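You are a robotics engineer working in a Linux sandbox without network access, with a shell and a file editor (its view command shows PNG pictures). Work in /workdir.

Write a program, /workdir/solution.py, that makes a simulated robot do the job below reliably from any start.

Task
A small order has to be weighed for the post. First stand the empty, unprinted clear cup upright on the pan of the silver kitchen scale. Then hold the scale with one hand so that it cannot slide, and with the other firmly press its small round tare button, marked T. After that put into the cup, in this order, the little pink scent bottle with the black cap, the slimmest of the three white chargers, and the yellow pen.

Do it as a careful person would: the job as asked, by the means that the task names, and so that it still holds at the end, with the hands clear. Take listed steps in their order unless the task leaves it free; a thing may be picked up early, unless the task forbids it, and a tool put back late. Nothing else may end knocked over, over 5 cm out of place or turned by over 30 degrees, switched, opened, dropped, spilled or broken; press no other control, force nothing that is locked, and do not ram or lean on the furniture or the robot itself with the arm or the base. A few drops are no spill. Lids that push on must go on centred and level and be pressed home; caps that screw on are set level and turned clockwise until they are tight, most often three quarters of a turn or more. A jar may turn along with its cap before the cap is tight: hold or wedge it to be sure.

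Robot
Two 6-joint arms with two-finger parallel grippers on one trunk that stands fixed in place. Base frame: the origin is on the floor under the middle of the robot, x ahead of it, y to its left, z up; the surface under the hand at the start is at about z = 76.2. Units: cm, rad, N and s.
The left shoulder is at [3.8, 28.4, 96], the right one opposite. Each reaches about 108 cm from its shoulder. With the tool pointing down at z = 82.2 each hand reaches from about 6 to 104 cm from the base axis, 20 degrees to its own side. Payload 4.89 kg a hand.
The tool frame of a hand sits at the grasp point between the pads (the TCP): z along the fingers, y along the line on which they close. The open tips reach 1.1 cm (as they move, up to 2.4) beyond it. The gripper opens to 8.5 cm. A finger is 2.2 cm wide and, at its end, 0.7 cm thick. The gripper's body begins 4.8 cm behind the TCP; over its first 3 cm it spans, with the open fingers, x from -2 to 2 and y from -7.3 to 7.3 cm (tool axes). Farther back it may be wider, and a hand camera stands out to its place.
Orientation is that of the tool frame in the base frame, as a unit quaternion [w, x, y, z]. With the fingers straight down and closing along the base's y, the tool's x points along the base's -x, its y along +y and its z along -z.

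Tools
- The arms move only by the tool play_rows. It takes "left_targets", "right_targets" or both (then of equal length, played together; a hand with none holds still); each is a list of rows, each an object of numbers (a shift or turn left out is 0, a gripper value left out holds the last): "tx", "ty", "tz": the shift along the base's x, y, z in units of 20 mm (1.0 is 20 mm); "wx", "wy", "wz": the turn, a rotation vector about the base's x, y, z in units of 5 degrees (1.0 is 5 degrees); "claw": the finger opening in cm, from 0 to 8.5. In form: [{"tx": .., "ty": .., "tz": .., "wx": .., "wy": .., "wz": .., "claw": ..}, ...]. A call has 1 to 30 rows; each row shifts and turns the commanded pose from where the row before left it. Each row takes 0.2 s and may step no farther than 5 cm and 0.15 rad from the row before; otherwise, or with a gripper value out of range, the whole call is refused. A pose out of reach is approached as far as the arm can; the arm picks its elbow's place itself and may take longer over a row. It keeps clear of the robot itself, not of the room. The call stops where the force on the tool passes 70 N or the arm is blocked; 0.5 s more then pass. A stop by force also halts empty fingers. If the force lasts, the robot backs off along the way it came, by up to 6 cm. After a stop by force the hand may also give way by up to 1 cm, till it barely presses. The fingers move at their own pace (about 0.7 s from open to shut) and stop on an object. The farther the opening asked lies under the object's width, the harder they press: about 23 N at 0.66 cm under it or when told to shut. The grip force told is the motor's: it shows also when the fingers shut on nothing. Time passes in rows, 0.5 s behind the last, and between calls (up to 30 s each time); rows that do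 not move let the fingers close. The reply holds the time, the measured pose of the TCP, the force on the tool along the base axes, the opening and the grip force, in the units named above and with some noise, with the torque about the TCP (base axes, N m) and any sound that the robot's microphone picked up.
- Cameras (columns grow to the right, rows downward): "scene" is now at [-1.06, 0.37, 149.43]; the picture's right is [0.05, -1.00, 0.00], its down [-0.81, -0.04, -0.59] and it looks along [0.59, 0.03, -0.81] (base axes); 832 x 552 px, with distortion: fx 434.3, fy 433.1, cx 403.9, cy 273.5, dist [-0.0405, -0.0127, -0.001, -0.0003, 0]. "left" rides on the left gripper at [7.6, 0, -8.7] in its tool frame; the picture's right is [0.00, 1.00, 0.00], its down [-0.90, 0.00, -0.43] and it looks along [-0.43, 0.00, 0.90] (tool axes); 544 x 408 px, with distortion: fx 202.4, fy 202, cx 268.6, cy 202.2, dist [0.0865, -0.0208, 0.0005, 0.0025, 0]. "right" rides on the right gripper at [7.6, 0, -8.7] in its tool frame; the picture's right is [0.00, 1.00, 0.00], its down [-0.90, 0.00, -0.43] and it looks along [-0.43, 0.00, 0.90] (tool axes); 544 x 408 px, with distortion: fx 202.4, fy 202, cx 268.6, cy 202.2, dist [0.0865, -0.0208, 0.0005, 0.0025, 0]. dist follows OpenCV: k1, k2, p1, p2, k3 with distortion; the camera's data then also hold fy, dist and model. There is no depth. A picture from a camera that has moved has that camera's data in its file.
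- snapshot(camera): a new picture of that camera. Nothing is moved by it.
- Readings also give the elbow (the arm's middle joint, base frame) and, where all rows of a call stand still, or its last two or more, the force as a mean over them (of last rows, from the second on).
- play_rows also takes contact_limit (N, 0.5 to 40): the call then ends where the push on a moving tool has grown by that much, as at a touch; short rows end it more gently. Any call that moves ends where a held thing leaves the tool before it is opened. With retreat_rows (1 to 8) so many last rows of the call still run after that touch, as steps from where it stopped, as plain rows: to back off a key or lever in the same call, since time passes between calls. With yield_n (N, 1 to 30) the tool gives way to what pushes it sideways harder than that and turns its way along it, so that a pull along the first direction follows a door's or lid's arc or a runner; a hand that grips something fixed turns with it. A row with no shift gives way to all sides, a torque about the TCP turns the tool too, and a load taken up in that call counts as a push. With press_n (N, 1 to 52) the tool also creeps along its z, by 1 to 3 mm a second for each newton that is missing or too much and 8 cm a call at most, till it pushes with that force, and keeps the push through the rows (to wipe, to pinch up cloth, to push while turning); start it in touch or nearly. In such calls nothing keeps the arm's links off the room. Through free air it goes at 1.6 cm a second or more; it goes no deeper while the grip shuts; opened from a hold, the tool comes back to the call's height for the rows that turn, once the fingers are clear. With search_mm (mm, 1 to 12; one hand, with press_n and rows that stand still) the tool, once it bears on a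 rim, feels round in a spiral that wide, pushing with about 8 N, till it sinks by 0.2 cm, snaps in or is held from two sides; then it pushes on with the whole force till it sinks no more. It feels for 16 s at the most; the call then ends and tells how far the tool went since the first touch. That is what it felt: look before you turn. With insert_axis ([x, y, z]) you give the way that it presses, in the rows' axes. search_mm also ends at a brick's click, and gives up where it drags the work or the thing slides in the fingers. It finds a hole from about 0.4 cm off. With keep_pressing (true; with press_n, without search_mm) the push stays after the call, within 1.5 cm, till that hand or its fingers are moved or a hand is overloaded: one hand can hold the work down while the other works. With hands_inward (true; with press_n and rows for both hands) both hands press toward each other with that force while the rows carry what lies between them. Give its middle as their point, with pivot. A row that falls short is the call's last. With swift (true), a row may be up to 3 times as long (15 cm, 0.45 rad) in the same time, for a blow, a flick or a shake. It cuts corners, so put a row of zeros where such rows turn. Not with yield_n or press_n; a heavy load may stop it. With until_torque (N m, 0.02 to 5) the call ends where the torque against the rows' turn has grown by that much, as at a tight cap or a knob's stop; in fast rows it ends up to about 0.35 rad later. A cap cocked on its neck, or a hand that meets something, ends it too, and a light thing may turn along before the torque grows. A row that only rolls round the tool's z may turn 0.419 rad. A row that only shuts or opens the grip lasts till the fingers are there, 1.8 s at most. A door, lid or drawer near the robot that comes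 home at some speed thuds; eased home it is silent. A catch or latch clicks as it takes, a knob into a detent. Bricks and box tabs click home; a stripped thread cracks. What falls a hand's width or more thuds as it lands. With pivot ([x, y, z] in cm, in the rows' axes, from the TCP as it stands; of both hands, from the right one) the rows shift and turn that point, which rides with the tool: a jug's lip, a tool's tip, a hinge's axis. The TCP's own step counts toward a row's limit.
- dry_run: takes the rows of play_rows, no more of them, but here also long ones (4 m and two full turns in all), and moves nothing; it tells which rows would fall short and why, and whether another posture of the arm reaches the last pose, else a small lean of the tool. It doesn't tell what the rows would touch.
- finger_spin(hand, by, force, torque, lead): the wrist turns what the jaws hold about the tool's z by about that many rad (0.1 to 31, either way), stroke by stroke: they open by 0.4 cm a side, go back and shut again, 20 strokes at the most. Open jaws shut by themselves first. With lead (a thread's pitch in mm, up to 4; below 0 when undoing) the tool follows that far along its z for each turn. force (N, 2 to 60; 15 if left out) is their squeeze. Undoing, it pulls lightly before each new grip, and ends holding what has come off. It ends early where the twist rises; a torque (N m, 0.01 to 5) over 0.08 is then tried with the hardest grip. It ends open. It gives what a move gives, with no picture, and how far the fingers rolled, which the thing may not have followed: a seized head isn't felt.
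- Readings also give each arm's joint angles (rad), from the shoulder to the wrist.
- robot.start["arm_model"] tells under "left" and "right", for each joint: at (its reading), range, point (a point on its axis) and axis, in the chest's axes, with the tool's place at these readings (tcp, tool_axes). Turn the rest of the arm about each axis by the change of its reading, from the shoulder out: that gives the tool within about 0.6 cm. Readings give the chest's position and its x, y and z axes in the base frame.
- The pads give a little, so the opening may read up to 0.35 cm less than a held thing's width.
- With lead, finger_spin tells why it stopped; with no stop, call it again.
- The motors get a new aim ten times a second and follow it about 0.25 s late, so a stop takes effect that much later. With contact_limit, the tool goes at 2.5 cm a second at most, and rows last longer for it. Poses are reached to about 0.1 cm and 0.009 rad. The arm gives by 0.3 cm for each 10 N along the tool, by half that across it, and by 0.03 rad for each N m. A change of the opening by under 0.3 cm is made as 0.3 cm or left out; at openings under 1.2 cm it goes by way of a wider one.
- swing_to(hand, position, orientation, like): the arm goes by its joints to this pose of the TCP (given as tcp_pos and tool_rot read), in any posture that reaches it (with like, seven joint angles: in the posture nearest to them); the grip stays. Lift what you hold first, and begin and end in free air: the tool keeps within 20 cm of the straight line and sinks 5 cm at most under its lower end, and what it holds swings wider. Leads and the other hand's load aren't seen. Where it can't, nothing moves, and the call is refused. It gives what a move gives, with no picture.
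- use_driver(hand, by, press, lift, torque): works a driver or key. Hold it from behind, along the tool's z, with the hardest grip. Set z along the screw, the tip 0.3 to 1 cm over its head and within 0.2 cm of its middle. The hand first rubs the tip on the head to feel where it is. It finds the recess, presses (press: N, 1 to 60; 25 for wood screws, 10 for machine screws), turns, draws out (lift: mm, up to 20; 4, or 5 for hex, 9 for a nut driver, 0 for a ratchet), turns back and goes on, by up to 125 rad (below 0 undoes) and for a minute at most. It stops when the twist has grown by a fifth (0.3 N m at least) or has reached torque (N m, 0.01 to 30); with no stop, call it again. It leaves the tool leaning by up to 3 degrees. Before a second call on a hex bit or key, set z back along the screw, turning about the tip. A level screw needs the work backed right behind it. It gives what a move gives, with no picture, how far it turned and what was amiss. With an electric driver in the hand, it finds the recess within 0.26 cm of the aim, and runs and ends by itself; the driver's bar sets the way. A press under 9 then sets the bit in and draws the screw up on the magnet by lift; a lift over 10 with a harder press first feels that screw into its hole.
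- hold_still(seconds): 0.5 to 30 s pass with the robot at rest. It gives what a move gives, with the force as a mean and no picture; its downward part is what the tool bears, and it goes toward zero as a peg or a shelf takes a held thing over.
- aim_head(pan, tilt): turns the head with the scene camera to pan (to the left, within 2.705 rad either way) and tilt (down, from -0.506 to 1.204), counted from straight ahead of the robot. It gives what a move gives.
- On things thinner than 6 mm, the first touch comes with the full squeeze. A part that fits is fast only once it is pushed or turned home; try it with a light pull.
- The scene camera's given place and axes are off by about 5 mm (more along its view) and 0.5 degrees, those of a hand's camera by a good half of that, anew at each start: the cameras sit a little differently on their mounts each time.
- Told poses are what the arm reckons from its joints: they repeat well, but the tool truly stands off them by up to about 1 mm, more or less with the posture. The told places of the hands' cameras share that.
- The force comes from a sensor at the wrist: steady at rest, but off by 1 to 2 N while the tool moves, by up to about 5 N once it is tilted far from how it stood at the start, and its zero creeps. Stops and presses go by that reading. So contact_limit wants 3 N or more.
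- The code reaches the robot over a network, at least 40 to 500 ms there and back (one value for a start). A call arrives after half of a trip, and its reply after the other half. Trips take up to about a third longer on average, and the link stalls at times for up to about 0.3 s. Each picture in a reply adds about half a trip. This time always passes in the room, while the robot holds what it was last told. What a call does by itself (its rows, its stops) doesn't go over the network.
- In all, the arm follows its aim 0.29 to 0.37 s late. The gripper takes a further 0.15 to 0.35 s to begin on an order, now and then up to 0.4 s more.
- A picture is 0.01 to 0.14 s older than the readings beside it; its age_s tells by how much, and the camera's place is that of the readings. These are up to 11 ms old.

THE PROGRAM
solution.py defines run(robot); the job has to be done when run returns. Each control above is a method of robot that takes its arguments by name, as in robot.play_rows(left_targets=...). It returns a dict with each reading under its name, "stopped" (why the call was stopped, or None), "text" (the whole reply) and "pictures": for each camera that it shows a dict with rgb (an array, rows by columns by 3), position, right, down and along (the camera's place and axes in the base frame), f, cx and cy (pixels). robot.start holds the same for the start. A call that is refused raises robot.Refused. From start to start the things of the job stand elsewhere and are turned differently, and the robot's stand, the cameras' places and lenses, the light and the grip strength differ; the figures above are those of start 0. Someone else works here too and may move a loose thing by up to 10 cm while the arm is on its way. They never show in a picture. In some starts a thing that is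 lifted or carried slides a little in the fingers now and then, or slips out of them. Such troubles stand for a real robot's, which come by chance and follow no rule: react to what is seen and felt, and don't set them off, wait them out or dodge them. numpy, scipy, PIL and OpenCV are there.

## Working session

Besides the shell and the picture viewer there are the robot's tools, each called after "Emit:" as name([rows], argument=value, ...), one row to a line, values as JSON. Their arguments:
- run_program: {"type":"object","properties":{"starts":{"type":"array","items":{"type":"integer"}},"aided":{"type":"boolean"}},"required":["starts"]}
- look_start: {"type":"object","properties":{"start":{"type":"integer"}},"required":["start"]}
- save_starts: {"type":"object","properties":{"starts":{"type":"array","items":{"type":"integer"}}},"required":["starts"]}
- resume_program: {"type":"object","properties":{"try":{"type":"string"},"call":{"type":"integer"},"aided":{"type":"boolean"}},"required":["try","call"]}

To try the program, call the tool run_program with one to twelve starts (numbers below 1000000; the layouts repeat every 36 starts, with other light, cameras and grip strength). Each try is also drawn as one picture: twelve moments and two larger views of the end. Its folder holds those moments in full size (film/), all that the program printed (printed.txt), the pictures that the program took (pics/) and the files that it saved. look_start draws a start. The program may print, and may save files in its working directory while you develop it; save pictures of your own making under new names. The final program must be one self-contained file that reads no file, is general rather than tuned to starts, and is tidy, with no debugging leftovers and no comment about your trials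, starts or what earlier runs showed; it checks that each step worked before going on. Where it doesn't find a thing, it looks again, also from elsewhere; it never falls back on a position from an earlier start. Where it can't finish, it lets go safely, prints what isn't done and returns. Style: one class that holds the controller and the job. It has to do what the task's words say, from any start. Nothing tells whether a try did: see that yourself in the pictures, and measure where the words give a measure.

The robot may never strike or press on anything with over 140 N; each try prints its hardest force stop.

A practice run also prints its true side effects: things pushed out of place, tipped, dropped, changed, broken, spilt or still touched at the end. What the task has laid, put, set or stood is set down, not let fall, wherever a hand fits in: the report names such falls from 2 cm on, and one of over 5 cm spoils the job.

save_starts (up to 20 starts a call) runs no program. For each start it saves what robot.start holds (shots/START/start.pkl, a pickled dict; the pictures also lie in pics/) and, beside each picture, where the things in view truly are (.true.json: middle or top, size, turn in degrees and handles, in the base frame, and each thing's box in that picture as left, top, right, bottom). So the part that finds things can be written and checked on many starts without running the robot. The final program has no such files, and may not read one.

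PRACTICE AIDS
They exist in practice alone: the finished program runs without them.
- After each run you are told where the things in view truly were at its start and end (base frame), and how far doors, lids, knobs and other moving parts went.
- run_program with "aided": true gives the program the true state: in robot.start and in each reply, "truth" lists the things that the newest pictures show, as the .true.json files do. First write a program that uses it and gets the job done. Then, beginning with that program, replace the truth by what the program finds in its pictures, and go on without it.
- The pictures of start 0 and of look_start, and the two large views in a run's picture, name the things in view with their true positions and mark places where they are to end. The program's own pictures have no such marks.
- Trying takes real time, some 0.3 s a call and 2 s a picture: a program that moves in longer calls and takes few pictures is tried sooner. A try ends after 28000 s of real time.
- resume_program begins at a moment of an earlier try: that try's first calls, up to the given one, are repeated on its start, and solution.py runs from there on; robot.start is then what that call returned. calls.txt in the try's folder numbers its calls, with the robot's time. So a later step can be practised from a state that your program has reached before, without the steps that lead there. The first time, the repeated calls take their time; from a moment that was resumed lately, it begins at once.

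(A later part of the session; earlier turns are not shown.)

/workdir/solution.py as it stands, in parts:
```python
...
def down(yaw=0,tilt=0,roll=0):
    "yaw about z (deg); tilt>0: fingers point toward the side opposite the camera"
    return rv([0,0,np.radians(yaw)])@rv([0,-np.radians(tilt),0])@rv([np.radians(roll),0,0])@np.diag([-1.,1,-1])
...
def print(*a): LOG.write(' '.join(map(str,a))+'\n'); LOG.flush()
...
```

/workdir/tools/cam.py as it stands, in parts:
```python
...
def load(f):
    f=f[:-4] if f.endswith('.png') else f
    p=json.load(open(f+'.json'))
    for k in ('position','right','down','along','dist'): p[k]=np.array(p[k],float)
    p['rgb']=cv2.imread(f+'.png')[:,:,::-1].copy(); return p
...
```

View /workdir/view/a.png

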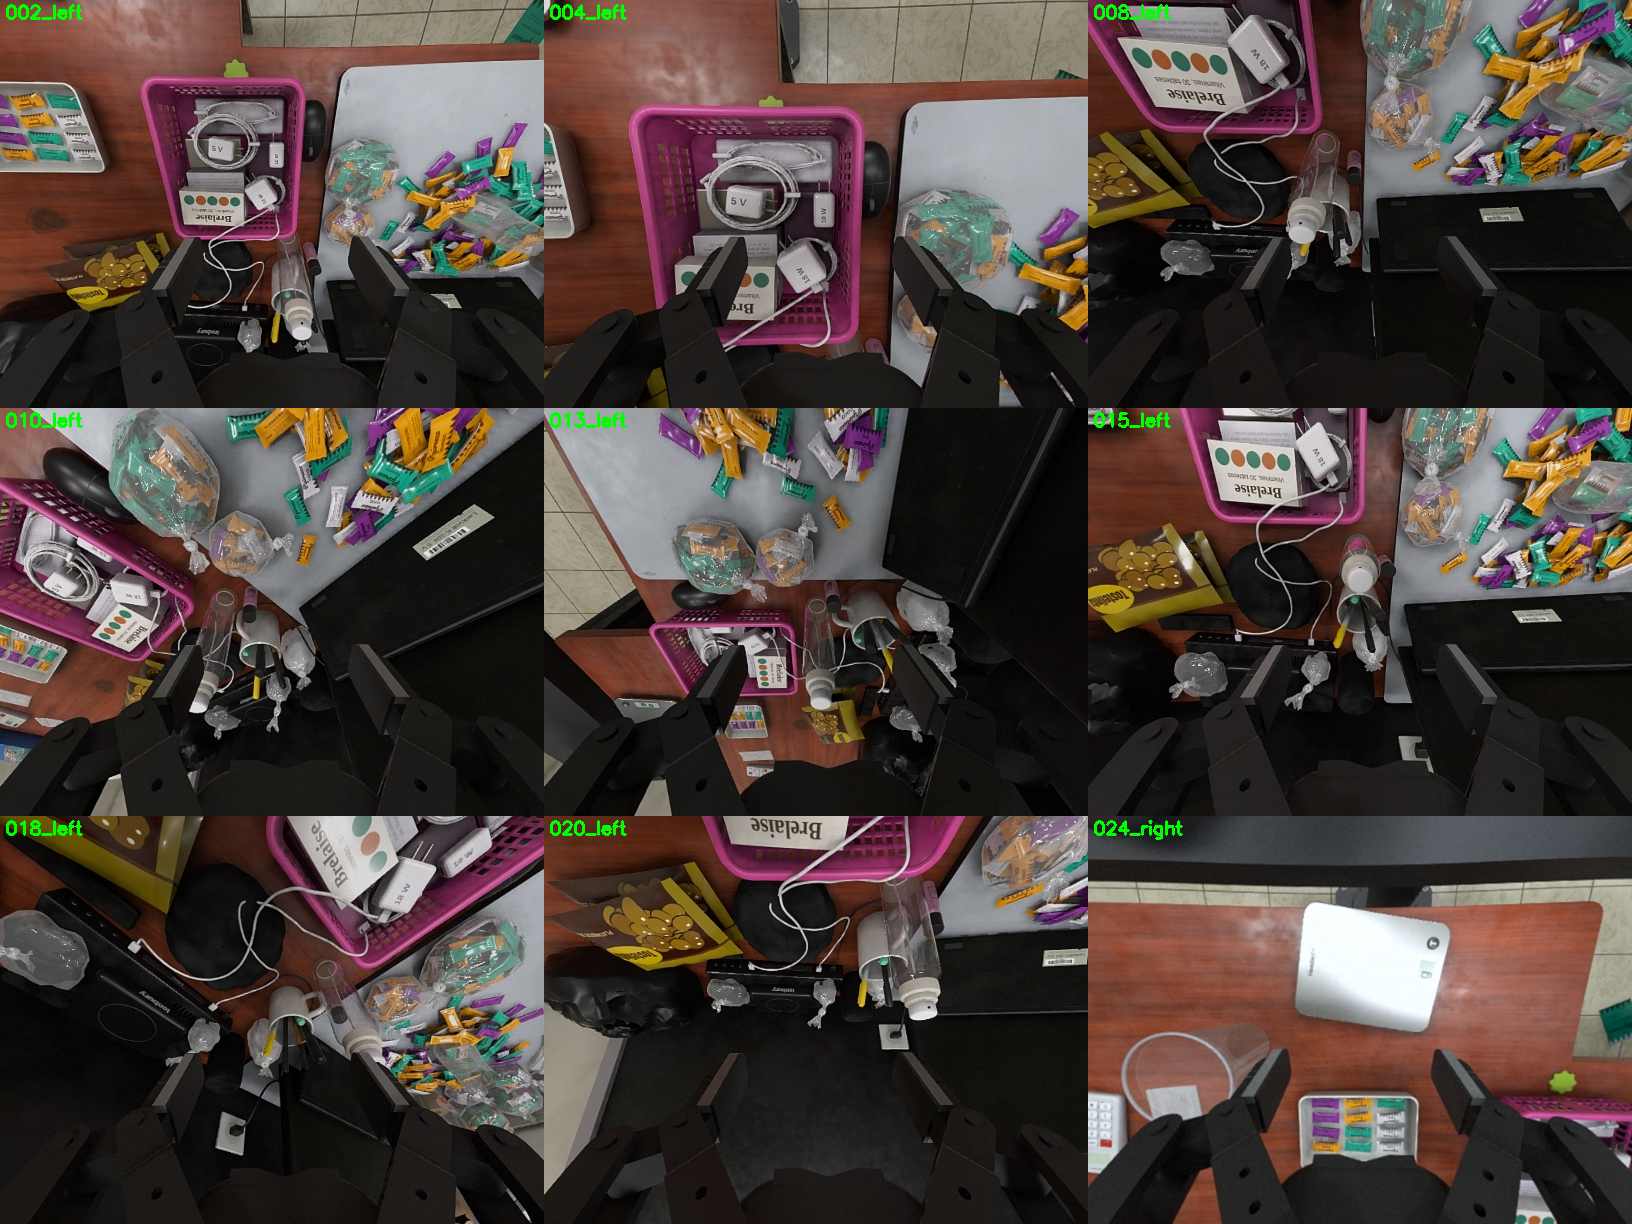

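```bash
mkdir -p /workdir/dev && cd /workdir && cat > dev/aided1.py <<'E'
import itertools, pickle
import cv2
import numpy as np
from scipy.spatial.transform import Rotation

UP = np.array([0.0, 0.0, 1.0])
TABLE = 76.2
CRUISE = 105.0
SIDE = {"left": 1, "right": -1}
OTHER = {"left": "right", "right": "left"}
LOG = open('log.txt', 'w')
def log(*a):
    LOG.write(' '.join(str(np.round(x, 2).tolist()) if isinstance(x, (np.ndarray, float)) else str(x) for x in a) + '\n'); LOG.flush()
def unit(v): return v / np.linalg.norm(v)
def turn(v): return Rotation.from_rotvec(v).as_matrix()
def flat(a): return np.array([np.cos(np.radians(a)), np.sin(np.radians(a)), 0])
def facing(h, t=0, r=0): return Rotation.from_euler("ZYX", [h, -t, r], degrees=True).as_matrix() @ np.diag([-1.0, 1, -1])

class Job:
    def __init__(s, robot):
        s.robot = robot; s.state = robot.start; s.T = {}; s.note(robot.start)
    def note(s, o):
        for t in o.get('truth', []):
            n = t['name']
            if n in ('gum packet',): continue
            c = np.array(t.get('centre', t.get('top')), float)
            if n in s.T and (np.linalg.norm(c - s.T[n]['c']) > 0.3):
                log('      TRUTH', n, s.T[n]['c'], '->', c, t.get('yaw'), t.get('tilt'))
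            s.T[n] = dict(t, c=c)
    def pose(s, h):
        w, x, y, z = s.state[h + "_tool_rot"]
        return np.array(s.state[h + "_tcp_pos"], float), Rotation.from_quat([x, y, z, w]).as_matrix()
    def arm(s, h, p, R):
        base = np.array([6, 42 * SIDE[h], 96.0]); wrist = p - 24.2 * R[:, 2]; d = wrist - base
        sweep = np.arctan2(d[1], d[0]) + SIDE[h] * np.arcsin(min(1, 13.4 / np.hypot(d[0], d[1])))
        out = flat(np.degrees(sweep)); across = np.cross(UP, out)
        link = unit(np.cross(R[:, 2], across)); bend = wrist - 10 * link
        twist = np.arctan2(np.cross(R[:, 0], link) @ -R[:, 2], -R[:, 0] @ link)
        a, b = (bend - base) @ out, (bend - base)[2]; span = np.hypot(a, b)
        rise = np.arctan2(b, a) + np.arccos(np.clip((42.5 ** 2 + span ** 2 - 39.2 ** 2) / (85 * span), -1, 1))
        elbow = base + 42.5 * (np.cos(rise) * out + np.sin(rise) * UP); end = base + a * out + b * UP
        balls = np.concatenate([np.linspace(elbow, end, 8), np.linspace(end, bend, 3), np.linspace(bend, wrist, 3)])
        ok = 16 < span < 80.3 and abs(twist) < 2.9
        return dict(ok=ok, span=span, sweep=sweep, twist=twist, balls=np.c_[balls, np.full(len(balls), 6.0)])
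    def hand_balls(s, w):
        tip = 2.4 - 0.016 * w * w
        b = []
        for k in (-1, 1):
            b += [(x, k * (w / 2 + .35), tip - .35, .35) for x in (-.75, 0, .75)]
            b += [(x, k * (w / 2 + .65), z, .6) for x in (-.5, .5) for z in (tip - 1.2, tip - 2.2, tip - 3.2)]
            for t in np.linspace(0, 1, 4):
                b += [(x * (.1 + .5 * t), k * ((1 - t) * (w / 2 + 1.9) + t * (5 + .15 * w)), (1 - t) * (tip - 5.1) - t * (6.2 + .3 * w), 1.15) for x in (-1, 1)]
            b += [(0, 2.5 * k, -7, 2), (-3.6, 1.5 * k, -10, 2), (8.1, k, -9.8, 2)]
        b += [(0, 0, z, 4) for z in (-11, -14, -17, -20)] + [(5, 0, -11, 2)]
        return np.array(b)
    def body(s, h, p, R, w):
        b = s.hand_balls(w); b[:, :3] = b[:, :3] @ R.T + p
        return np.concatenate([b, s.arm(h, p, R)['balls']])
    def rows(s, h, p0, R0, p1, R1, step):
        a0, a1 = s.arm(h, p0, R0), s.arm(h, p1, R1)
        want = a1['twist'] + a1['sweep'] - a0['twist'] - a0['sweep']
        yaw = np.arctan2(R1[1, 1], R1[0, 1]) - np.arctan2(R0[1, 1], R0[0, 1])
        yaw += 2 * np.pi * round((want - yaw) / (2 * np.pi))
        rest = Rotation.from_matrix(turn(-yaw * UP) @ R1 @ R0.T).as_rotvec()
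        n = int(max(1, np.ceil(np.linalg.norm(p1 - p0) / step), np.ceil(np.hypot(yaw, np.linalg.norm(rest)) / .125)))
        Rs = [turn(t * yaw * UP) @ turn(t * rest) for t in np.linspace(0, 1, n + 1)]
        return [dict(zip(("tx", "ty", "tz", "wx", "wy", "wz"), map(float, np.r_[(p1 - p0) / 2 / n, Rotation.from_matrix(b @ a.T).as_rotvec(degrees=True) / 5]))) for a, b in zip(Rs, Rs[1:])]
    def play(s, h, rows, **k):
        for i in range(0, len(rows), 30):
            s.state = s.robot.play_rows(**{h + "_targets": rows[i:i + 30]}, **k)
            if s.state["stopped"]: break
        return s.state["stopped"]
    def move(s, h, p, R=None, claw=None, step=4.0, **k):
        p0, R0 = s.pose(h); p = np.array(p, float)
        rows = s.rows(h, p0, R0, p, R0 if R is None else R, step)
        if claw is not None: rows[0]['claw'] = claw
        st = s.play(h, rows, **k)
        e = np.linalg.norm(s.pose(h)[0] - p)
        log('move', h, p, 'err %.2f' % e, 'F', s.state[h + '_wrist_force'], 'w', s.state[h + '_opening'], 't', s.state['time_s'], st or '')
        return st
    def travel(s, h, p, R, claw=None, z=CRUISE):
        p0, R0 = s.pose(h); p = np.array(p, float)
        if p0[2] < z - .5:
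            if s.move(h, [p0[0], p0[1], z]): return 1
        if s.move(h, [p[0], p[1], max(z, p[2])], R, claw): return 1
        if p[2] < z: return s.move(h, p, R)
    def grip(s, h, c):
        s.play(h, [{'claw': c}, {}, {}]); log('grip', h, c, s.state[h + '_opening'], s.state[h + '_grip_force'], s.state[h + '_wrist_force'], s.state['stopped'])
        return s.state[h + '_opening']
    def snap(s, c, tag=''):
        o = s.robot.snapshot(camera=c); log('   snap', c, tag); s.note(o); return o['pictures'][c]
    def park(s, h): s.travel(h, [38, 42 * SIDE[h], 112], facing(0), 8.5)
    def aim(s, h, target, heading, tilt, z=CRUISE):
        "hand pose whose camera sees the target well above the fingers"
        R = facing(heading, tilt); d = unit(R @ [-.2, 0, 1]); eye = R @ [7.6, 0, -8.7]
        return target + d * (z + eye[2] - target[2]) / d[2] - eye, R
    def triplet(s, h, target, heading, tilt, z=CRUISE, tag=''):
        p, R = s.aim(h, target, heading, tilt, z)
        s.travel(h, p - 3 * R[:, 1], R, 8.5); s.snap(h, tag + ' a')
        s.move(h, p + 3 * R[:, 1], R); s.snap(h, tag + ' b')
        s.move(h, p - 5 * flat(heading), R); s.snap(h, tag + ' c')
    def survey(s):
        s.park('right')
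        for p, hd, t in (([64, 8, 108], 55, 10), ([72, 26, 110], 0, 20), ([66, 40, 108], -55, 10), ([66, 28, 106], -110, 0)):
            s.move('left', p, facing(hd, t)); s.snap('left', 'survey')
        s.park('left'); s.snap('scene', 'survey')
        for p, hd, t in (([50, -32, 106], 60, 10), ([50, -18, 104], 0, 20), ([56, -6, 104], -60, 15), ([54, -20, 104], -115, 0)):
            s.move('right', p, facing(hd, t)); s.snap('right', 'survey')
    def C(s, n): return s.T[n]['c'].copy()
    def cup(s):
        h = 'right'
        for attempt in range(4):
            sc = s.C('kitchen scale'); p, R = s.aim(h, sc, np.degrees(np.arctan2(sc[1] + 42, sc[0] - 6)), 10, 100); s.travel(h, p, R, 8.5, 100); s.snap(h, 'scale')
            c = s.C('plain clear cup'); goal = s.C('kitchen scale pan')
            rim = c + 6.7 * UP; best = None
            for az in range(0, 360, 15):
                for k in (1, -1):
                    for t in (0, 15):
                        R = turn(np.radians(6.5) * np.cross(UP, flat(az))) @ facing(az + 90 * k, t)
                        p = rim + 4.9 * flat(az) - UP
                        a = s.arm(h, p + 8 * UP, R); b = s.arm(h, p - c + goal + 12 * UP, R)
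                        if a['ok'] and b['ok']:
                            cost = abs(a['twist']) + abs(b['twist']) + t / 5
                            if best is None or cost < best[0]: best = cost, az, R
            _, az, R = best; log('cup az', az)
            s.travel(h, rim + 7 * UP + 4.9 * flat(az), R, 4.0, 100); s.snap(h, 'cup hover')
            if np.linalg.norm(s.C('plain clear cup') - c) > .5: continue
            s.move(h, rim + 4.9 * flat(az) - UP, R, step=1.5, contact_limit=4); s.snap(h, 'cup at')
            if not .2 < s.grip(h, 0) < 1.2:
                s.grip(h, 4); s.move(h, s.pose(h)[0] + 10 * UP); s.snap('scene'); continue
            p = s.pose(h)[0]
            st = s.move(h, p + 5 * UP, step=1.5); s.snap(h, 'cup lifted')
            if not st:
                st = s.move(h, [goal[0] + p[0] - c[0], goal[1] + p[1] - c[1], p[2] + 5], step=3); s.snap(h, 'cup over'); s.snap('scene')
            if not st:
                off = s.C('kitchen scale pan') - s.C('plain clear cup'); log('off', off, s.T['plain clear cup'].get('tilt'))
                if np.linalg.norm(off[:2]) > .5: s.move(h, s.pose(h)[0] + [off[0], off[1], 0])
                s.move(h, s.pose(h)[0] - 4.2 * UP, step=.5, contact_limit=3)
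            s.grip(h, 3); s.move(h, s.pose(h)[0] + 9 * UP, step=2); s.snap(h, 'cup placed'); s.snap('scene')
            if np.linalg.norm((s.C('kitchen scale pan') - s.C('plain clear cup'))[:2]) < 2: return
    def tare(s):
        sc = s.C('kitchen scale'); yaw = s.T['kitchen scale']['yaw']; cup = s.C('plain clear cup')
        ex, ey = flat(yaw), flat(yaw + 90); sc[2] = 78
        button = sc + 5.4 * ex - 8.7 * ey + .3 * UP; hold = sc - 6.3 * ex - 8.7 * ey
        log('button', button, s.C('kitchen scale tare button'))
        def options(h, spot):
            out = []
            for hd in range(0, 360, 20):
                for t in (15, 25, -15, -25):
                    R = facing(hd, t); p = spot - R @ [np.sign(t), 0, 2.4]
                    a, a2 = s.arm(h, p, R), s.arm(h, p + 20 * UP, R)
                    if not (a['ok'] and a2['ok']): continue
                    b = s.body(h, p, R, 0)
                    gap = min((np.hypot(np.maximum(np.hypot(*(b[:, :2] - cup[:2]).T) - 5.3, 0), np.maximum(b[:, 2] - 91.4, 0)) - b[:, 3]).min(), (np.hypot(b[:, 0], b[:, 1]) - b[:, 3] - 10).min())
                    if gap > 2: out.append((p, R, b, gap, abs(a['twist']) * .4 + (t < 0) * .5 + abs(t) * .03))
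            return out
        best = None
        for holder in SIDE:
            for a, b in itertools.product(options(holder, hold), options(OTHER[holder], button)):
                gap = (np.linalg.norm(a[2][:, None, :3] - b[2][:, :3], axis=2) - a[2][:, None, 3] - b[2][:, 3]).min()
                score = min(gap, 8) + min(a[3], 5) + min(b[3], 5) - a[4] - b[4]
                if best is None or score > best[0]: best = score, holder, a, b, gap
        _, h, a, b, gap = best; g = OTHER[h]; log('tare plan', h, gap, a[3], b[3], a[1][:, 2], b[1][:, 2])
        s.park('right')
        s.travel(h, a[0] + 10 * UP, a[1], 0, 100); s.snap(h, 'hold hover')
        s.move(h, a[0] + 1.5 * UP, a[1]); s.move(h, a[0] - UP, step=.4, contact_limit=4)
        s.play(h, [{}] * 6, press_n=14, insert_axis=[0, 0, -1], keep_pressing=True); log('hold', s.state[h + '_wrist_force'], s.state['stopped'])
        s.travel(g, b[0] + 8 * UP, b[1], 0, 100); s.snap(g, 'press hover')
        s.move(g, b[0] + 1.5 * UP, b[1]); s.move(g, b[0] - UP, step=.4, contact_limit=4)
        s.play(g, [{}] * 8, press_n=22, insert_axis=[0, 0, -1]); log('press', s.state[g + '_wrist_force'], s.state[h + '_wrist_force'], s.state['stopped'])
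        s.move(g, b[0] + 8 * UP, step=2); s.robot.hold_still(seconds=1.5); s.snap(g, 'pressed')
        s.move(h, a[0] + 10 * UP, step=2); s.snap(h, 'released'); s.park(g); s.park(h); s.snap('scene', 'tared')
    def desk(s): return s.T['slim white charger']['yaw'] - 180
    def carry(s, h, R, z, offset, depth, width):
        cup = s.C('plain clear cup'); p = s.pose(h)[0]
        goal = np.array([cup[0], cup[1], z]) + offset
        st = s.move(h, [p[0], p[1], z], step=3)
        st = st or s.move(h, goal, R, step=3); s.snap(h, 'over cup')
        if st or s.state[h + '_opening'] < width - .6: return False
        if np.linalg.norm(cup - s.C('plain clear cup')) > .5:
            cup = s.C('plain clear cup'); goal = np.array([cup[0], cup[1], z]) + offset; s.move(h, goal, R)
        goal[2] = 91.4 - depth
        s.move(h, goal + 3 * UP, step=2, contact_limit=4) or s.move(h, goal, step=.6, contact_limit=3); s.snap(h, 'in cup')
        s.grip(h, width + .6); s.move(h, goal + 14 * UP, step=2); s.snap(h, 'released')
        return True
    def reachable(s, h, tilt, z):
        cup = s.C('plain clear cup'); cup[2] = z
        hd = np.degrees(np.arctan2(cup[1] - 42, cup[0] - 6))
        for t in (tilt, 10, 20, 30):
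            if s.arm(h, cup, facing(hd, t))['ok']: return hd, t
    def item(s, name):
        h = 'left'; desk = s.desk0
        for attempt in range(3):
            c = s.C(name)
            if name == 'pink scent bottle':
                s.triplet(h, c, desk - 25, 20, tag=name); c = s.C(name)
                R = facing(desk - 70, 20); p = c + 3.3 * UP - 2.3 * R[:, 2]; w = 4.5; out = -R[:, 2]; lift = UP
            elif name == 'slim white charger':
                s.triplet(h, c, desk, 0, 98, tag=name); c = s.C(name)
                yaw = s.T[name]['yaw'] - 90; yaw = (yaw + 90) % 180 - 90 + 0.01 if abs((yaw + 180) % 360 - 180) > 136 else yaw
                R = facing(yaw); p = c + 1.5 * UP; w = 7.0; out = lift = UP
            else:
                s.triplet(h, c + 5 * UP, desk + 25, 25, tag=name); c = s.C(name)
                ax = turn(np.radians(desk) * UP) @ unit(np.array([.117, -.19, .975]))
                y = unit(np.cross(ax, flat(desk + 29))); z = turn(-np.radians(35) * y) @ -ax; R = np.c_[np.cross(y, z), y, z]
                p = c + 5.2 * ax - 1.8 * z; w = 3.0; out = -z; lift = ax
            if (s.T[name].get('tilt') or 0) > 30 and name != 'slim white charger': log('FALLEN', s.T[name]); s.snap('scene'); return
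            s.travel(h, p + out * (CRUISE - p[2]) / out[2], R, w); s.snap(h, 'hover far')
            if np.linalg.norm(s.C(name) - c) > .4: continue
            s.move(h, p + 7 * out, R, step=2, contact_limit=5); s.snap(h, 'hover near')
            if np.linalg.norm(s.C(name) - c) > .4: s.move(h, p + 20 * out); continue
            s.move(h, p, R, step=.7, contact_limit=4); s.snap(h, 'at')
            width = s.grip(h, 0)
            if width < .5: s.grip(h, w); s.move(h, p + 20 * out); s.snap('scene'); continue
            st = s.move(h, s.pose(h)[0] + 4 * lift, step=1); s.snap(h, 'lifted')
            if st or s.state[h + '_opening'] < width - .6: s.move(h, p + 20 * out, claw=w); s.snap('scene'); continue
            if name == 'yellow pen':
                st = s.move(h, s.pose(h)[0] + 9 * lift, step=1.5); hd, t = s.reachable(h, 35, 108)
                ok = not st and s.carry(h, facing(hd, t), 108, -1.8 * facing(hd, t)[:, 2] * [1, 1, 0] + 1.5 * flat(hd + 90), -1.0, width)
            elif name == 'pink scent bottle':
                st = s.move(h, s.pose(h)[0] + 22 * unit(UP + out), step=2); hd, t = s.reachable(h, 20, 108)
                ok = not st and s.carry(h, facing(hd, t), 108, .8 * flat(hd), 1.5, width)
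            else:
                hd, t = s.reachable(h, 0, 100)
                ok = s.carry(h, facing(hd, t), 100, -.5 * flat(hd), .6, width)
            s.snap('scene', 'after')
            if ok: return
    def work(s):
        s.survey(); s.desk0 = (s.desk() + 180) % 360 - 180
        s.cup(); s.tare()
        for n in ('pink scent bottle', 'slim white charger', 'yellow pen'): s.item(n)
        s.park('left'); s.snap('scene', 'end')

def run(robot):
    try: Job(robot).work()
    except Exception:
        import traceback; log(traceback.format_exc()); print(traceback.format_exc()[-400:])
E
cp dev/aided1.py solution.py && cd /tmp && python3 - <<'E'
import sys,pickle; sys.path.insert(0,'/workdir/dev')
from aided1 import *
class Rb: start=pickle.load(open('/workdir/shots/0/start.pkl','rb'))
j=Job(Rb)
for h in SIDE:
    a=j.arm(h,*j.pose(h)); print(h,a['twist'],a['sweep'],a['span'],a['balls'][[0,7,10,13]].round(1), Rb.start[h+'_joint angles'])
print(j.arm('left',np.array([50,20,100.]),facing(90))['twist'], facing(20,30,10).round(2))
sys.path.insert(0,'/workdir/tools'); import base; print(base.down(20,30,10).round(2))
E
```

```text
left 0.162124610083071 -0.162124610083071 57.17871129073659 [[  5.7  42.1 138.5   6. ]
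 [ 44.3  35.7 138.    6. ]
 [ 42.2  22.5 138.    6. ]
 [ 52.   20.9 138.    6. ]] [0.162, -0.009, 0.0, 1.593, 1.585, 1.571, 0.162]
right -0.18172831006071788 0.1797286643644671 56.984382301706184 [[  6.4 -41.9 138.5   6. ]
 [ 45.  -34.9 137.    6. ]
 [ 42.6 -21.7 137.    6. ]
 [ 52.4 -19.9 137.    6. ]] [0.18, 0.01, 0.0, 1.599, 1.611, 1.571, 0.182]
1.7585639674287425 [[-0.81 -0.42  0.4 ]
 [-0.3   0.9   0.33]
 [-0.5   0.15 -0.85]]
[[-0.81 -0.42  0.4 ]
 [-0.3   0.9   0.33]
 [-0.5   0.15 -0.85]]
```

Emit:
run_program(starts=[0,1,4,17], aided=true)

```text
start 0: the program ran to its end; ended at 276 s after 167 calls; force stops 0; side effects: cup high tipped; pen is still touched; cup high was dropped, not set down; picture: runs/010_start0/film.png
truly, at the start (base frame, cm): plain clear cup middle [41.7, -31.1, 82.9], turned 120.0 degrees; kitchen scale pan top [29.3, -12.1, 78.0], turned 171.0 degrees; kitchen scale middle [29.6, -10.3, 77.1], turned 171.0 degrees; kitchen scale tare button middle [25.6, -0.9, 78.1], slid to -0.0 (shut 0.0, open 0.2); pink scent bottle middle [83.4, 37.2, 79.2], turned -90.0 degrees; slim white charger middle [59.7, 29.1, 79.6], turned 180.0 degrees; yellow pen middle [92.5, 29.9, 84.4], turned -91.0 degrees; small white charger middle [59.3, 20.4, 80.5], turned 80.0 degrees; long coiled cable middle [58.5, 20.0, 80.0], turned -90.0 degrees; spray button middle [80.7, 32.0, 98.0], slid to -0.0 (shut 0.0, open 0.6); narrow coiled cable middle [53.7, 22.5, 78.4], turned 90.0 degrees; gum packet middle [52.6, -17.9, 76.9], turned -93.0 degrees; gum packet middle [55.5, -17.9, 76.9], turned -92.0 degrees; big white charger middle [66.5, 25.8, 81.2], turned -149.0 degrees; gum packet middle [58.4, -17.9, 76.9], turned -97.0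 degrees; flat white case middle [54.4, 22.8, 77.3], turned -90.0 degrees
truly, at the end (base frame, cm): plain clear cup middle [23.7, 13.9, 80.5], turned 80.0 degrees; kitchen scale pan top [29.3, -12.1, 78.0], turned 171.0 degrees; kitchen scale middle [29.6, -10.3, 77.1], turned 171.0 degrees; kitchen scale tare button middle [25.6, -0.9, 78.1], slid to -0.0 (shut 0.0, open 0.2); pink scent bottle middle [25.6, 7.7, 77.4], turned -72.0 degrees; slim white charger middle [19.8, 13.9, 85.0], turned 32.0 degrees; yellow pen middle [22.7, 4.0, 78.3], turned 43.0 degrees; flat empty bag middle [56.1, -44.0, 76.4]; black mouse middle [57.2, 35.1, 78.0], turned -87.0 degrees; big mostly teal gum bag middle [65.1, 44.1, 82.5], turned -90.0 degrees; narrow coiled cable middle [53.7, 22.5, 78.4], turned 90.0 degrees; lime plastic token middle [48.2, 22.4, 76.4], turned -90.0 degrees; flat white case middle [54.4, 22.8, 77.3], turned -90.0 degrees; calculator middle [57.0, -58.0, 77.2], turned -98.0 degrees; long coiled cable middle [58.5, 20.0, 80.0], turned -90.0 degrees; small white charger middle [59.3, 20.4, 80.5], turned 80.0 degrees
truly, parts that move: kitchen scale tare button slides from 0 (shut) to 2 (open) mm: -0 at the start, -0 to -0 on the way, -0 at the end; spray button slides from 0 (shut) to 6 (open) mm: -0 at the start, -0 to -0 on the way, -0 at the end

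start 1: the program ran to its end; ended at 259 s after 180 calls; force stops 3, the hardest at 70 N; side effects: cup high tipped; pen on the floor; charger on the floor; cup high was dropped, not set down; pen was dropped, not set down; charger was dropped, not set down; picture: runs/010_start1/film.png
truly, at the start (base frame, cm): plain clear cup middle [35.1, -34.1, 82.9], turned 21.0 degrees; kitchen scale pan top [31.9, 2.5, 78.0], turned 152.0 degrees; kitchen scale middle [32.7, 4.1, 77.1], turned 152.0 degrees; kitchen scale tare button middle [31.8, 14.3, 78.1], slid to -0.0 (shut 0.0, open 0.2); pink scent bottle middle [83.4, 37.2, 79.2], turned -90.0 degrees; slim white charger middle [59.7, 29.1, 79.6], turned 180.0 degrees; yellow pen middle [92.5, 29.9, 84.4], turned -91.0 degrees; spray button middle [80.7, 32.0, 98.0], slid to -0.0 (shut 0.0, open 0.6); gum packet middle [55.6, -12.0, 76.9], turned -83.0 degrees; gum packet middle [52.7, -12.0, 76.9], turned -81.0 degrees; white gum tray middle [57.0, -12.0, 77.7], turned -90.0 degrees; gum packet middle [58.5, -12.0, 76.9], turned -92.0 degrees; gum packet middle [55.6, -17.9, 76.9], turned -92.0 degrees; gum packet middle [52.7, -17.9, 76.9], turned -93.0 degrees; gum packet middle [55.6, -6.1, 76.9], turned -85.0 degrees; gum packet middle [58.5, -17.9, 76.9], turned -97.0 degrees
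truly, at the end (base frame, cm): plain clear cup middle [35.4, 24.2, 4.4], turned 84.0 degrees; kitchen scale pan top [31.3, -5.1, 78.0], turned 152.0 degrees; kitchen scale middle [32.2, -3.5, 77.1], turned 152.0 degrees; kitchen scale tare button middle [31.3, 6.7, 78.1], slid to -0.0 (shut 0.0, open 0.2); pink scent bottle middle [34.8, 21.9, 79.2], turned -61.0 degrees; black scent cap middle [34.8, 21.9, 83.4], turned -61.0 degrees; flat empty bag middle [56.1, -44.0, 76.4]; black mouse middle [57.2, 35.1, 78.0], turned -87.0 degrees; big mostly teal gum bag middle [65.0, 44.2, 82.5], turned -90.0 degrees; narrow coiled cable middle [53.7, 22.5, 78.4], turned 90.0 degrees; lime plastic token middle [48.2, 22.4, 76.4], turned -90.0 degrees; flat white case middle [54.4, 22.8, 77.3], turned -90.0 degrees; calculator middle [57.0, -58.0, 77.2], turned -98.0 degrees; long coiled cable middle [58.5, 20.0, 80.0], turned -90.0 degrees; small white charger middle [59.3, 20.4, 80.5], turned 80.0 degrees; gum packet middle [52.7, -17.9, 76.9], turned -93.0 degrees
truly, parts that move: kitchen scale tare button slides from 0 (shut) to 2 (open) mm: -0 at the start, -0 to -0 on the way, -0 at the end; spray button slides from 0 (shut) to 6 (open) mm: -0 at the start, -0 to -0 on the way, -0 at the end

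start 4: the program ran to its end; ended at 284 s after 187 calls; force stops 0; side effects: pen on the floor; picture: runs/010_start4/film.png
truly, at the start (base frame, cm): plain clear cup middle [47.0, -48.5, 82.9], turned -3.0 degrees; kitchen scale pan top [41.9, -22.6, 78.0], turned -164.0 degrees; kitchen scale middle [41.4, -20.9, 77.1], turned -164.0 degrees; kitchen scale tare button middle [33.7, -14.2, 78.1], slid to -0.0 (shut 0.0, open 0.2); pink scent bottle middle [88.4, 32.2, 79.2], turned -90.0 degrees; slim white charger middle [64.7, 24.1, 79.6], turned 180.0 degrees; yellow pen middle [97.5, 24.9, 84.4], turned -91.0 degrees; small white charger middle [64.3, 15.4, 80.5], turned 80.0 degrees; long coiled cable middle [63.5, 15.0, 80.0], turned -90.0 degrees; narrow coiled cable middle [58.7, 17.5, 78.4], turned 90.0 degrees; spray button middle [85.7, 27.0, 98.0], slid to -0.0 (shut 0.0, open 0.6); flat white case middle [59.4, 17.8, 77.3], turned -90.0 degrees; silver tin middle [65.4, 12.8, 77.9], turned -90.0 degrees; magenta basket middle [67.7, 16.4, 79.9], turned -90.0 degrees; lime plastic token middle [53.2, 17.4, 76.4], turned -90.0 degrees; big white charger middle [71.5, 20.9, 81.2], turned -149.0 degrees
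truly, at the end (base frame, cm): plain clear cup middle [37.1, 2.6, 82.9], turned -4.0 degrees; kitchen scale pan top [36.1, -21.1, 78.0], turned -168.0 degrees; kitchen scale middle [35.8, -19.3, 77.1], turned -168.0 degrees; kitchen scale tare button middle [28.6, -12.1, 78.1], slid to -0.0 (shut 0.0, open 0.2); pink scent bottle middle [38.9, 3.6, 79.6], turned -37.0 degrees; slim white charger middle [36.7, 1.4, 79.6], turned -2.0 degrees; yellow pen middle [34.9, 29.3, 0.5], turned -92.0 degrees; flat empty bag middle [61.1, -49.0, 76.4]; black mouse middle [62.2, 30.1, 78.0], turned -87.0 degrees; big mostly teal gum bag middle [70.0, 39.2, 82.5], turned -90.0 degrees; gum packet middle [57.7, -22.9, 76.9], turned -93.0 degrees
truly, parts that move: kitchen scale tare button slides from 0 (shut) to 2 (open) mm: -0 at the start, -0 to -0 on the way, -0 at the end; spray button slides from 0 (shut) to 6 (open) mm: -0 at the start, -0 to -0 on the way, -0 at the end

start 17: the program ran to its end; ended at 309 s after 180 calls; force stops 0; side effects: cup high tipped; pen tipped; pen tipped; pen tipped; pen tipped; pen on the floor; picture: runs/010_start17/film.png
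truly, at the start (base frame, cm): plain clear cup middle [96.5, -48.7, 82.9], turned 147.0 degrees; kitchen scale pan top [72.1, -19.4, 78.0], turned 141.0 degrees; kitchen scale middle [73.3, -18.0, 77.1], turned 141.0 degrees; kitchen scale tare button middle [74.4, -7.8, 78.1], slid to -0.0 (shut 0.0, open 0.2); pink scent bottle middle [82.2, 42.9, 79.2], turned -45.0 degrees; slim white charger middle [71.1, 20.4, 79.6], turned -135.0 degrees; yellow pen middle [93.8, 44.1, 84.4], turned -46.0 degrees; big mostly teal gum bag middle [64.3, 34.8, 82.5], turned -45.0 degrees; spray button middle [83.9, 37.3, 98.0], slid to -0.0 (shut 0.0, open 0.6); black mouse middle [65.1, 22.8, 78.0], turned -42.0 degrees; gum packet middle [52.1, 48.6, 82.3], turned -17.0 degrees; gum packet middle [55.3, 49.7, 82.5], turned -27.0 degrees; gum packet middle [52.5, 44.1, 78.3], turned -165.0 degrees; gum packet middle [53.5, 50.1, 82.0], turned -145.0 degrees; gum packet middle [58.3, 44.1, 78.3], turned -85.0 degrees; gum packet middle [53.9, 49.4, 81.2], turned -175.0 degrees
truly, at the end (base frame, cm): plain clear cup middle [61.4, 19.4, 4.3], turned -41.0 degrees; kitchen scale pan top [72.1, -19.4, 78.0], turned 141.0 degrees; kitchen scale middle [73.3, -18.0, 77.1], turned 141.0 degrees; kitchen scale tare button middle [74.4, -7.8, 78.1], slid to -0.0 (shut 0.0, open 0.2); pink scent bottle middle [66.3, -8.3, 1.3], turned 55.0 degrees; slim white charger middle [30.5, -8.7, 1.0], turned -76.0 degrees; yellow pen middle [48.2, 24.9, 0.5], turned 178.0 degrees; gum packet middle [52.1, 48.6, 82.3], turned -17.0 degrees; gum packet middle [42.3, 48.0, 78.3], turned -138.0 degrees; gum packet middle [48.5, 47.4, 79.5], turned -29.0 degrees; gum packet middle [48.8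, 52.3, 80.7], turned -75.0 degrees; gum packet middle [44.9, 53.8, 80.1], turned -133.0 degrees; gum packet middle [45.2, 50.5, 79.1], turned -128.0 degrees; gum packet middle [53.5, 50.1, 82.0], turned -145.0 degrees; gum packet middle [50.6, 49.4, 80.3], turned 163.0 degrees; gum packet middle [55.3, 49.7, 82.5], turned -27.0 degrees
truly, parts that move: kitchen scale tare button slides from 0 (shut) to 2 (open) mm: -0 at the start, -0 to -0 on the way, -0 at the end; spray button slides from 0 (shut) to 6 (open) mm: -0 at the start, -0 to -0 on the way, -0 at the end
```

```bash
cd /workdir && cat runs/010_start0/log.txt | cut -c1-190 | grep -v "snap"
```

```text
move right [38.0, -42.0, 112.0] err 0.07 F [-0.3, -0.4, 0.2] w 8.53 t 2.2 
move left [64.0, 8.0, 108.0] err 0.03 F [0.3, 0.4, -0.1] w 8.53 t 4.7 
move left [72.0, 26.0, 110.0] err 0.11 F [0.5, 0.6, -0.8] w 8.53 t 7.4 
move left [66.0, 40.0, 108.0] err 0.04 F [0.0, 0.2, -0.2] w 8.53 t 10.1 
move left [66.0, 28.0, 106.0] err 0.07 F [-0.4, 0.6, -0.8] w 8.53 t 12.8 
move left [38.0, 42.0, 112.0] err 0.15 F [-0.1, 0.1, -0.7] w 8.53 t 17.1 
move right [50.0, -32.0, 106.0] err 0.06 F [0.0, -1.0, -0.8] w 8.53 t 20.1 
move right [50.0, -18.0, 104.0] err 0.05 F [-0.1, -0.8, -1.6] w 8.53 t 22.9 
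move right [56.0, -6.0, 104.0] err 0.13 F [-1.1, -0.6, -1.0] w 8.53 t 25.9 
move right [54.0, -20.0, 104.0] err 0.08 F [-0.6, -0.8, -0.7] w 8.53 t 28.6 
move right [27.95, -12.52, 100.0] err 0.06 F [0.2, -1.4, -0.2] w 8.53 t 34.4 
cup az 285
move right [42.97, -35.83, 100.0] err 0.04 F [0.2, -0.6, -0.8] w 4.0 t 37.0 
move right [42.97, -35.83, 96.6] err 0.07 F [0.6, -1.3, 0.0] w 3.97 t 38.0 
move right [42.97, -35.83, 88.6] err 0.05 F [0.4, -1.4, 0.2] w 3.97 t 42.4 
grip right 0 0.28 17.6 [0.3, -1.3, 0.2] None
move right [42.97, -35.79, 93.58] err 0.03 F [0.7, -0.5, -1.8] w 0.28 t 46.5 
      TRUTH plain clear cup [41.7, -31.1, 82.9] -> [41.7, -31.1, 87.9] 120.0 0
move right [30.57, -16.79, 93.58] err 0.05 F [-0.1, -0.6, -0.9] w 0.28 t 49.1 
off [-12.4, 19.0, -9.9] 0
move right [18.16, 2.26, 93.59] err 0.03 F [0.1, -0.2, 0.6] w 0.28 t 51.7 
move right [18.15, 2.24, 89.37] err 3.24 F [0.0, -0.6, 1.3] w 0.28 t 53.2 stopped in row 4 (right hand): the force on the tool changed by as much as was asked; the commanded pose now lies on
grip right 3 3.01 0.1 [-0.4, -0.6, 0.5] None
move right [18.11, 2.26, 101.62] err 0.02 F [0.0, -0.7, -0.5] w 3.01 t 57.1 
move right [27.95, -12.52, 100.0] err 0.08 F [0.3, -0.4, 0.4] w 8.53 t 59.7 
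cup az 285
move right [42.97, -35.83, 101.6] err 0.08 F [0.8, -0.7, 0.0] w 4.03 t 62.3 
      TRUTH plain clear cup [41.7, -31.1, 87.9] -> [23.4, 13.8, 80.5] 82.0 83
move right [27.95, -12.52, 100.0] err 0.05 F [0.0, -0.7, -0.4] w 8.49 t 64.8 
cup az 135
move right [19.94, 17.26, 100.0] err 0.87 F [-0.7, 0.2, -0.7] w 4.0 t 67.6 
move right [19.94, 17.26, 94.2] err 2.53 F [0.4, -0.2, -0.4] w 4.0 t 68.8 
move right [19.94, 17.26, 86.2] err 10.44 F [-0.2, -0.8, -0.1] w 4.0 t 70.1 
grip right 0 0.0 17.8 [-0.5, -0.7, -0.1] None
grip right 4 4.0 0.0 [-0.4, -0.7, -0.1] None
move right [20.0, 16.93, 106.63] err 0.02 F [-0.2, 0.0, -0.1] w 4.0 t 75.9 
move right [27.95, -12.52, 100.0] err 0.03 F [-0.3, -0.6, -0.2] w 8.53 t 78.7 
cup az 135
move right [19.94, 17.26, 100.0] err 0.89 F [-0.5, -0.7, -0.3] w 3.97 t 81.4 
move right [19.94, 17.26, 94.2] err 2.59 F [-0.9, -0.9, 0.7] w 3.97 t 82.7 
move right [19.94, 17.26, 86.2] err 10.61 F [-0.8, -0.9, 0.8] w 3.97 t 84.2 
grip right 0 0.0 18.7 [-0.8, -0.7, 0.9] None
grip right 4 4.0 0.1 [-1.0, -0.8, 0.8] None
move right [20.02, 16.92, 106.8] err 0.07 F [-1.0, -0.7, -0.4] w 4.0 t 89.8 
button [25.63, -0.86, 78.3] [25.6, -0.9, 78.1]
tare plan left 7.41 11.48 5.23 [-0.4, -0.14, -0.91] [0.21, 0.37, -0.91]
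move right [38.0, -42.0, 112.0] err 0.09 F [0.0, -0.5, -1.2] w 8.53 t 94.7 
move left [37.28, -2.66, 100.0] err 0.13 F [-2.1, -0.7, 1.3] w 0.0 t 100.2 
move left [37.28, -2.66, 90.6] err 0.09 F [-2.3, 0.3, 1.3] w 0.0 t 101.7 
move left [37.28, -2.66, 82.1] err 0.07 F [-2.7, -1.0, 0.8] w 0.0 t 103.4 
move left [37.28, -2.66, 79.6] err 1.03 F [-3.1, -0.8, 1.4] w 0.0 t 105.3 stopped in row 6 (left hand): the force on the tool changed by as much as was asked; the commanded pose now lies on 
hold [-5.7, 1.5, 14.5] None
move right [25.57, -0.96, 100.0] err 0.14 F [-0.3, -1.4, -0.1] w 0.0 t 111.6 
move right [25.57, -0.96, 88.9] err 0.07 F [0.6, -0.7, 0.1] w 0.0 t 113.0 
move right [25.57, -0.96, 82.4] err 0.09 F [-0.1, -1.2, 0.0] w 0.0 t 114.6 
move right [25.57, -0.96, 79.9] err 0.81 F [1.0, -1.1, 1.9] w 0.0 t 116.7 stopped in row 7 (right hand): the force on the tool changed by as much as was asked; the commanded pose now lies on
press [-0.8, -3.5, 24.5] [-5.5, 1.2, 14.6] None
move right [25.57, -0.96, 88.9] err 0.83 F [0.8, -0.9, -0.6] w 0.0 t 121.0 
move left [37.28, -2.66, 90.6] err 0.44 F [-2.4, 0.0, 0.8] w 0.0 t 125.2 
move right [25.59, -0.95, 105.0] err 0.05 F [0.5, -0.9, -1.2] w 0.0 t 128.3 
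move right [38.0, -42.0, 112.0] err 0.07 F [0.0, -0.3, -0.1] w 8.53 t 131.3 
move left [37.34, -2.63, 105.0] err 0.05 F [-2.2, -0.3, 0.1] w 0.0 t 133.0 
move left [38.0, 42.0, 112.0] err 0.14 F [-1.1, 0.6, -0.4] w 8.49 t 138.4 
move left [74.01, 38.27, 105.0] err 0.12 F [-0.5, 0.6, -0.7] w 8.49 t 141.5 
move left [76.54, 43.71, 105.0] err 0.07 F [0.3, 0.7, 0.2] w 8.49 t 143.0 
move left [70.74, 43.1, 105.0] err 0.08 F [0.0, 1.4, -1.0] w 8.49 t 144.5 
move left [80.6, 44.9, 105.0] err 0.07 F [-1.8, 1.6, -1.1] w 4.5 t 147.0 
move left [82.31, 40.19, 91.24] err 0.03 F [-1.7, 1.6, -0.1] w 4.5 t 153.9 
move left [83.13, 37.94, 84.66] err 0.06 F [-1.3, 1.2, -0.1] w 4.5 t 157.8 
grip left 0 2.51 23.3 [-1.5, 1.2, 0.2] None
move left [83.1, 37.99, 88.63] err 0.02 F [-1.7, 0.5, -1.3] w 2.51 t 161.8 
      TRUTH pink scent bottle [83.4, 37.2, 79.2] -> [83.4, 37.2, 83.2] -90.0 0
      TRUTH black scent cap [83.4, 37.2, 83.4] -> [83.4, 37.2, 87.4] -90.0 0
move left [81.8, 41.59, 110.28] err 0.10 F [-1.3, 0.9, -0.9] w 2.51 t 165.1 
move left [81.75, 41.64, 108.0] err 0.05 F [-1.2, 1.6, 0.2] w 2.51 t 166.2 
move left [23.82, 13.12, 108.0] err 0.15 F [-0.7, 1.1, -0.3] w 2.51 t 171.4 
      TRUTH pink scent bottle [83.4, 37.2, 83.2] -> [24.3, 12.3, 102.6] -78.0 0
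      TRUTH black scent cap [83.4, 37.2, 87.4] -> [24.4, 12.3, 106.8] -78.0 0
move left [23.82, 13.12, 92.9] err 0.73 F [-1.2, 1.2, 0.4] w 2.51 t 178.6 stopped in row 8 (left hand): the force on the tool changed by as much as was asked; the commanded pose now lies on 
grip left 3.11 3.13 0.0 [-0.7, 1.3, -0.6] None
move left [23.82, 13.12, 103.9] err 0.09 F [-1.1, 1.0, -1.1] w 3.13 t 182.8 
move left [23.76, 13.16, 105.0] err 0.02 F [-1.1, 1.2, -0.2] w 3.13 t 184.4 
move left [61.88, 26.1, 105.0] err 0.09 F [-1.6, 1.0, -0.5] w 8.53 t 187.4 
move left [61.88, 26.1, 98.0] err 0.08 F [-0.6, 1.1, 0.1] w 8.53 t 188.7 
      TRUTH plain clear cup [23.4, 13.8, 80.5] -> [23.6, 14.2, 80.5] 83.0 83
      TRUTH pink scent bottle [24.3, 12.3, 102.6] -> [25.6, 7.7, 77.5] -72.0 90
move left [61.88, 32.1, 98.0] err 0.07 F [-1.3, 0.0, -0.3] w 8.53 t 190.2 
move left [56.88, 29.1, 98.0] err 0.06 F [-1.1, 0.0, 0.4] w 8.53 t 191.7 
move left [56.91, 29.15, 105.0] err 0.01 F [-0.9, 1.1, -0.3] w 8.53 t 193.2 
move left [59.7, 29.1, 105.0] err 0.10 F [-1.2, 1.2, -0.2] w 7.04 t 196.6 
move left [59.7, 29.1, 88.1] err 0.10 F [-1.2, 0.5, 0.0] w 7.04 t 204.5 
move left [59.7, 29.1, 81.1] err 0.08 F [-1.0, 0.5, 0.7] w 7.04 t 208.4 
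grip left 0 6.01 23.0 [-1.1, 0.8, 0.8] None
move left [59.74, 29.1, 85.03] err 0.06 F [-0.9, 0.9, -0.2] w 6.01 t 212.9 
      TRUTH slim white charger [59.7, 29.1, 79.6] -> [59.7, 29.1, 83.6] 180.0 1
move left [59.71, 29.11, 100.0] err 0.05 F [-0.9, 1.3, -0.2] w 6.01 t 215.2 
move left [23.33, 14.62, 100.0] err 0.10 F [-0.6, 1.5, -0.6] w 6.01 t 220.3 
move left [23.33, 14.62, 93.8] err 0.06 F [-1.0, 0.7, 0.9] w 6.01 t 223.8 
move left [23.33, 14.62, 90.8] err 0.06 F [-0.7, 0.8, -0.4] w 6.01 t 225.9 
grip left 6.61 6.6 0.1 [-0.9, 0.7, 0.3] None
move left [23.33, 14.62, 104.8] err 0.07 F [-0.8, 1.2, -0.5] w 6.63 t 230.3 
      TRUTH plain clear cup [23.6, 14.2, 80.5] -> [23.3, 14.1, 80.8] 67.0 79
      TRUTH slim white charger [59.7, 29.1, 83.6] -> [19.0, 13.9, 85.0] 35.0 18
      TRUTH black scent cap [24.4, 12.3, 106.8] -> [29.6, 9.0, 77.4] -72.0 90
move left [89.84, 25.35, 105.0] err 0.13 F [0.7, 0.9, -0.7] w 8.53 t 235.1 
move left [87.31, 30.79, 105.0] err 0.09 F [1.0, 0.8, 0.0] w 8.53 t 236.6 
move left [84.04, 25.96, 105.0] err 0.07 F [0.7, 1.7, -0.8] w 8.53 t 238.1 
move left [85.28, 20.52, 105.0] err 0.13 F [1.2, 0.9, -0.8] w 3.01 t 240.8 
move left [89.54, 25.09, 96.55] err 0.08 F [1.0, 0.2, -0.3] w 3.01 t 247.0 
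move left [92.38, 28.13, 90.92] err 0.09 F [1.5, 0.6, -0.4] w 3.01 t 250.8 
grip left 0 1.08 23.0 [1.7, 0.5, -0.1] None
move left [92.83, 27.31, 94.87] err 0.03 F [1.7, 1.4, -1.5] w 1.08 t 254.6 
      TRUTH yellow pen [92.5, 29.9, 84.4] -> [93.0, 29.1, 88.3] -91.0 13
move left [93.85, 25.58, 103.64] err 0.10 F [1.6, 0.8, -2.3] w 1.08 t 256.9 
move left [93.9, 25.65, 108.0] err 0.03 F [1.7, 1.1, -1.4] w 1.08 t 258.1 
move left [24.03, 15.67, 108.0] err 0.16 F [-1.0, 1.9, -0.2] w 1.08 t 263.8 
      TRUTH yellow pen [93.0, 29.1, 88.3] -> [24.7, 14.6, 101.0] -176.0 0
move left [24.03, 15.67, 95.4] err 4.43 F [-1.6, 1.4, 0.0] w 1.08 t 268.4 stopped in row 6 (left hand): the force on the tool changed by as much as was asked; the commanded pose now lies on 
grip left 1.68 1.67 0.0 [-1.7, 1.5, 0.0] None
move left [24.03, 15.67, 106.4] err 0.03 F [-1.7, 2.0, -0.7] w 1.67 t 272.2 
      TRUTH plain clear cup [23.2, 14.0, 80.8] -> [23.7, 13.9, 80.5] 80.0 83
      TRUTH slim white charger [18.9, 13.9, 84.9] -> [19.8, 13.9, 85.0] 32.0 13
      TRUTH yellow pen [24.7, 14.6, 101.0] -> [22.5, 4.0, 78.3] 35.0 102
move left [38.0, 42.0, 112.0] err 0.12 F [-1.7, 0.5, 0.1] w 8.53 t 275.5 
```

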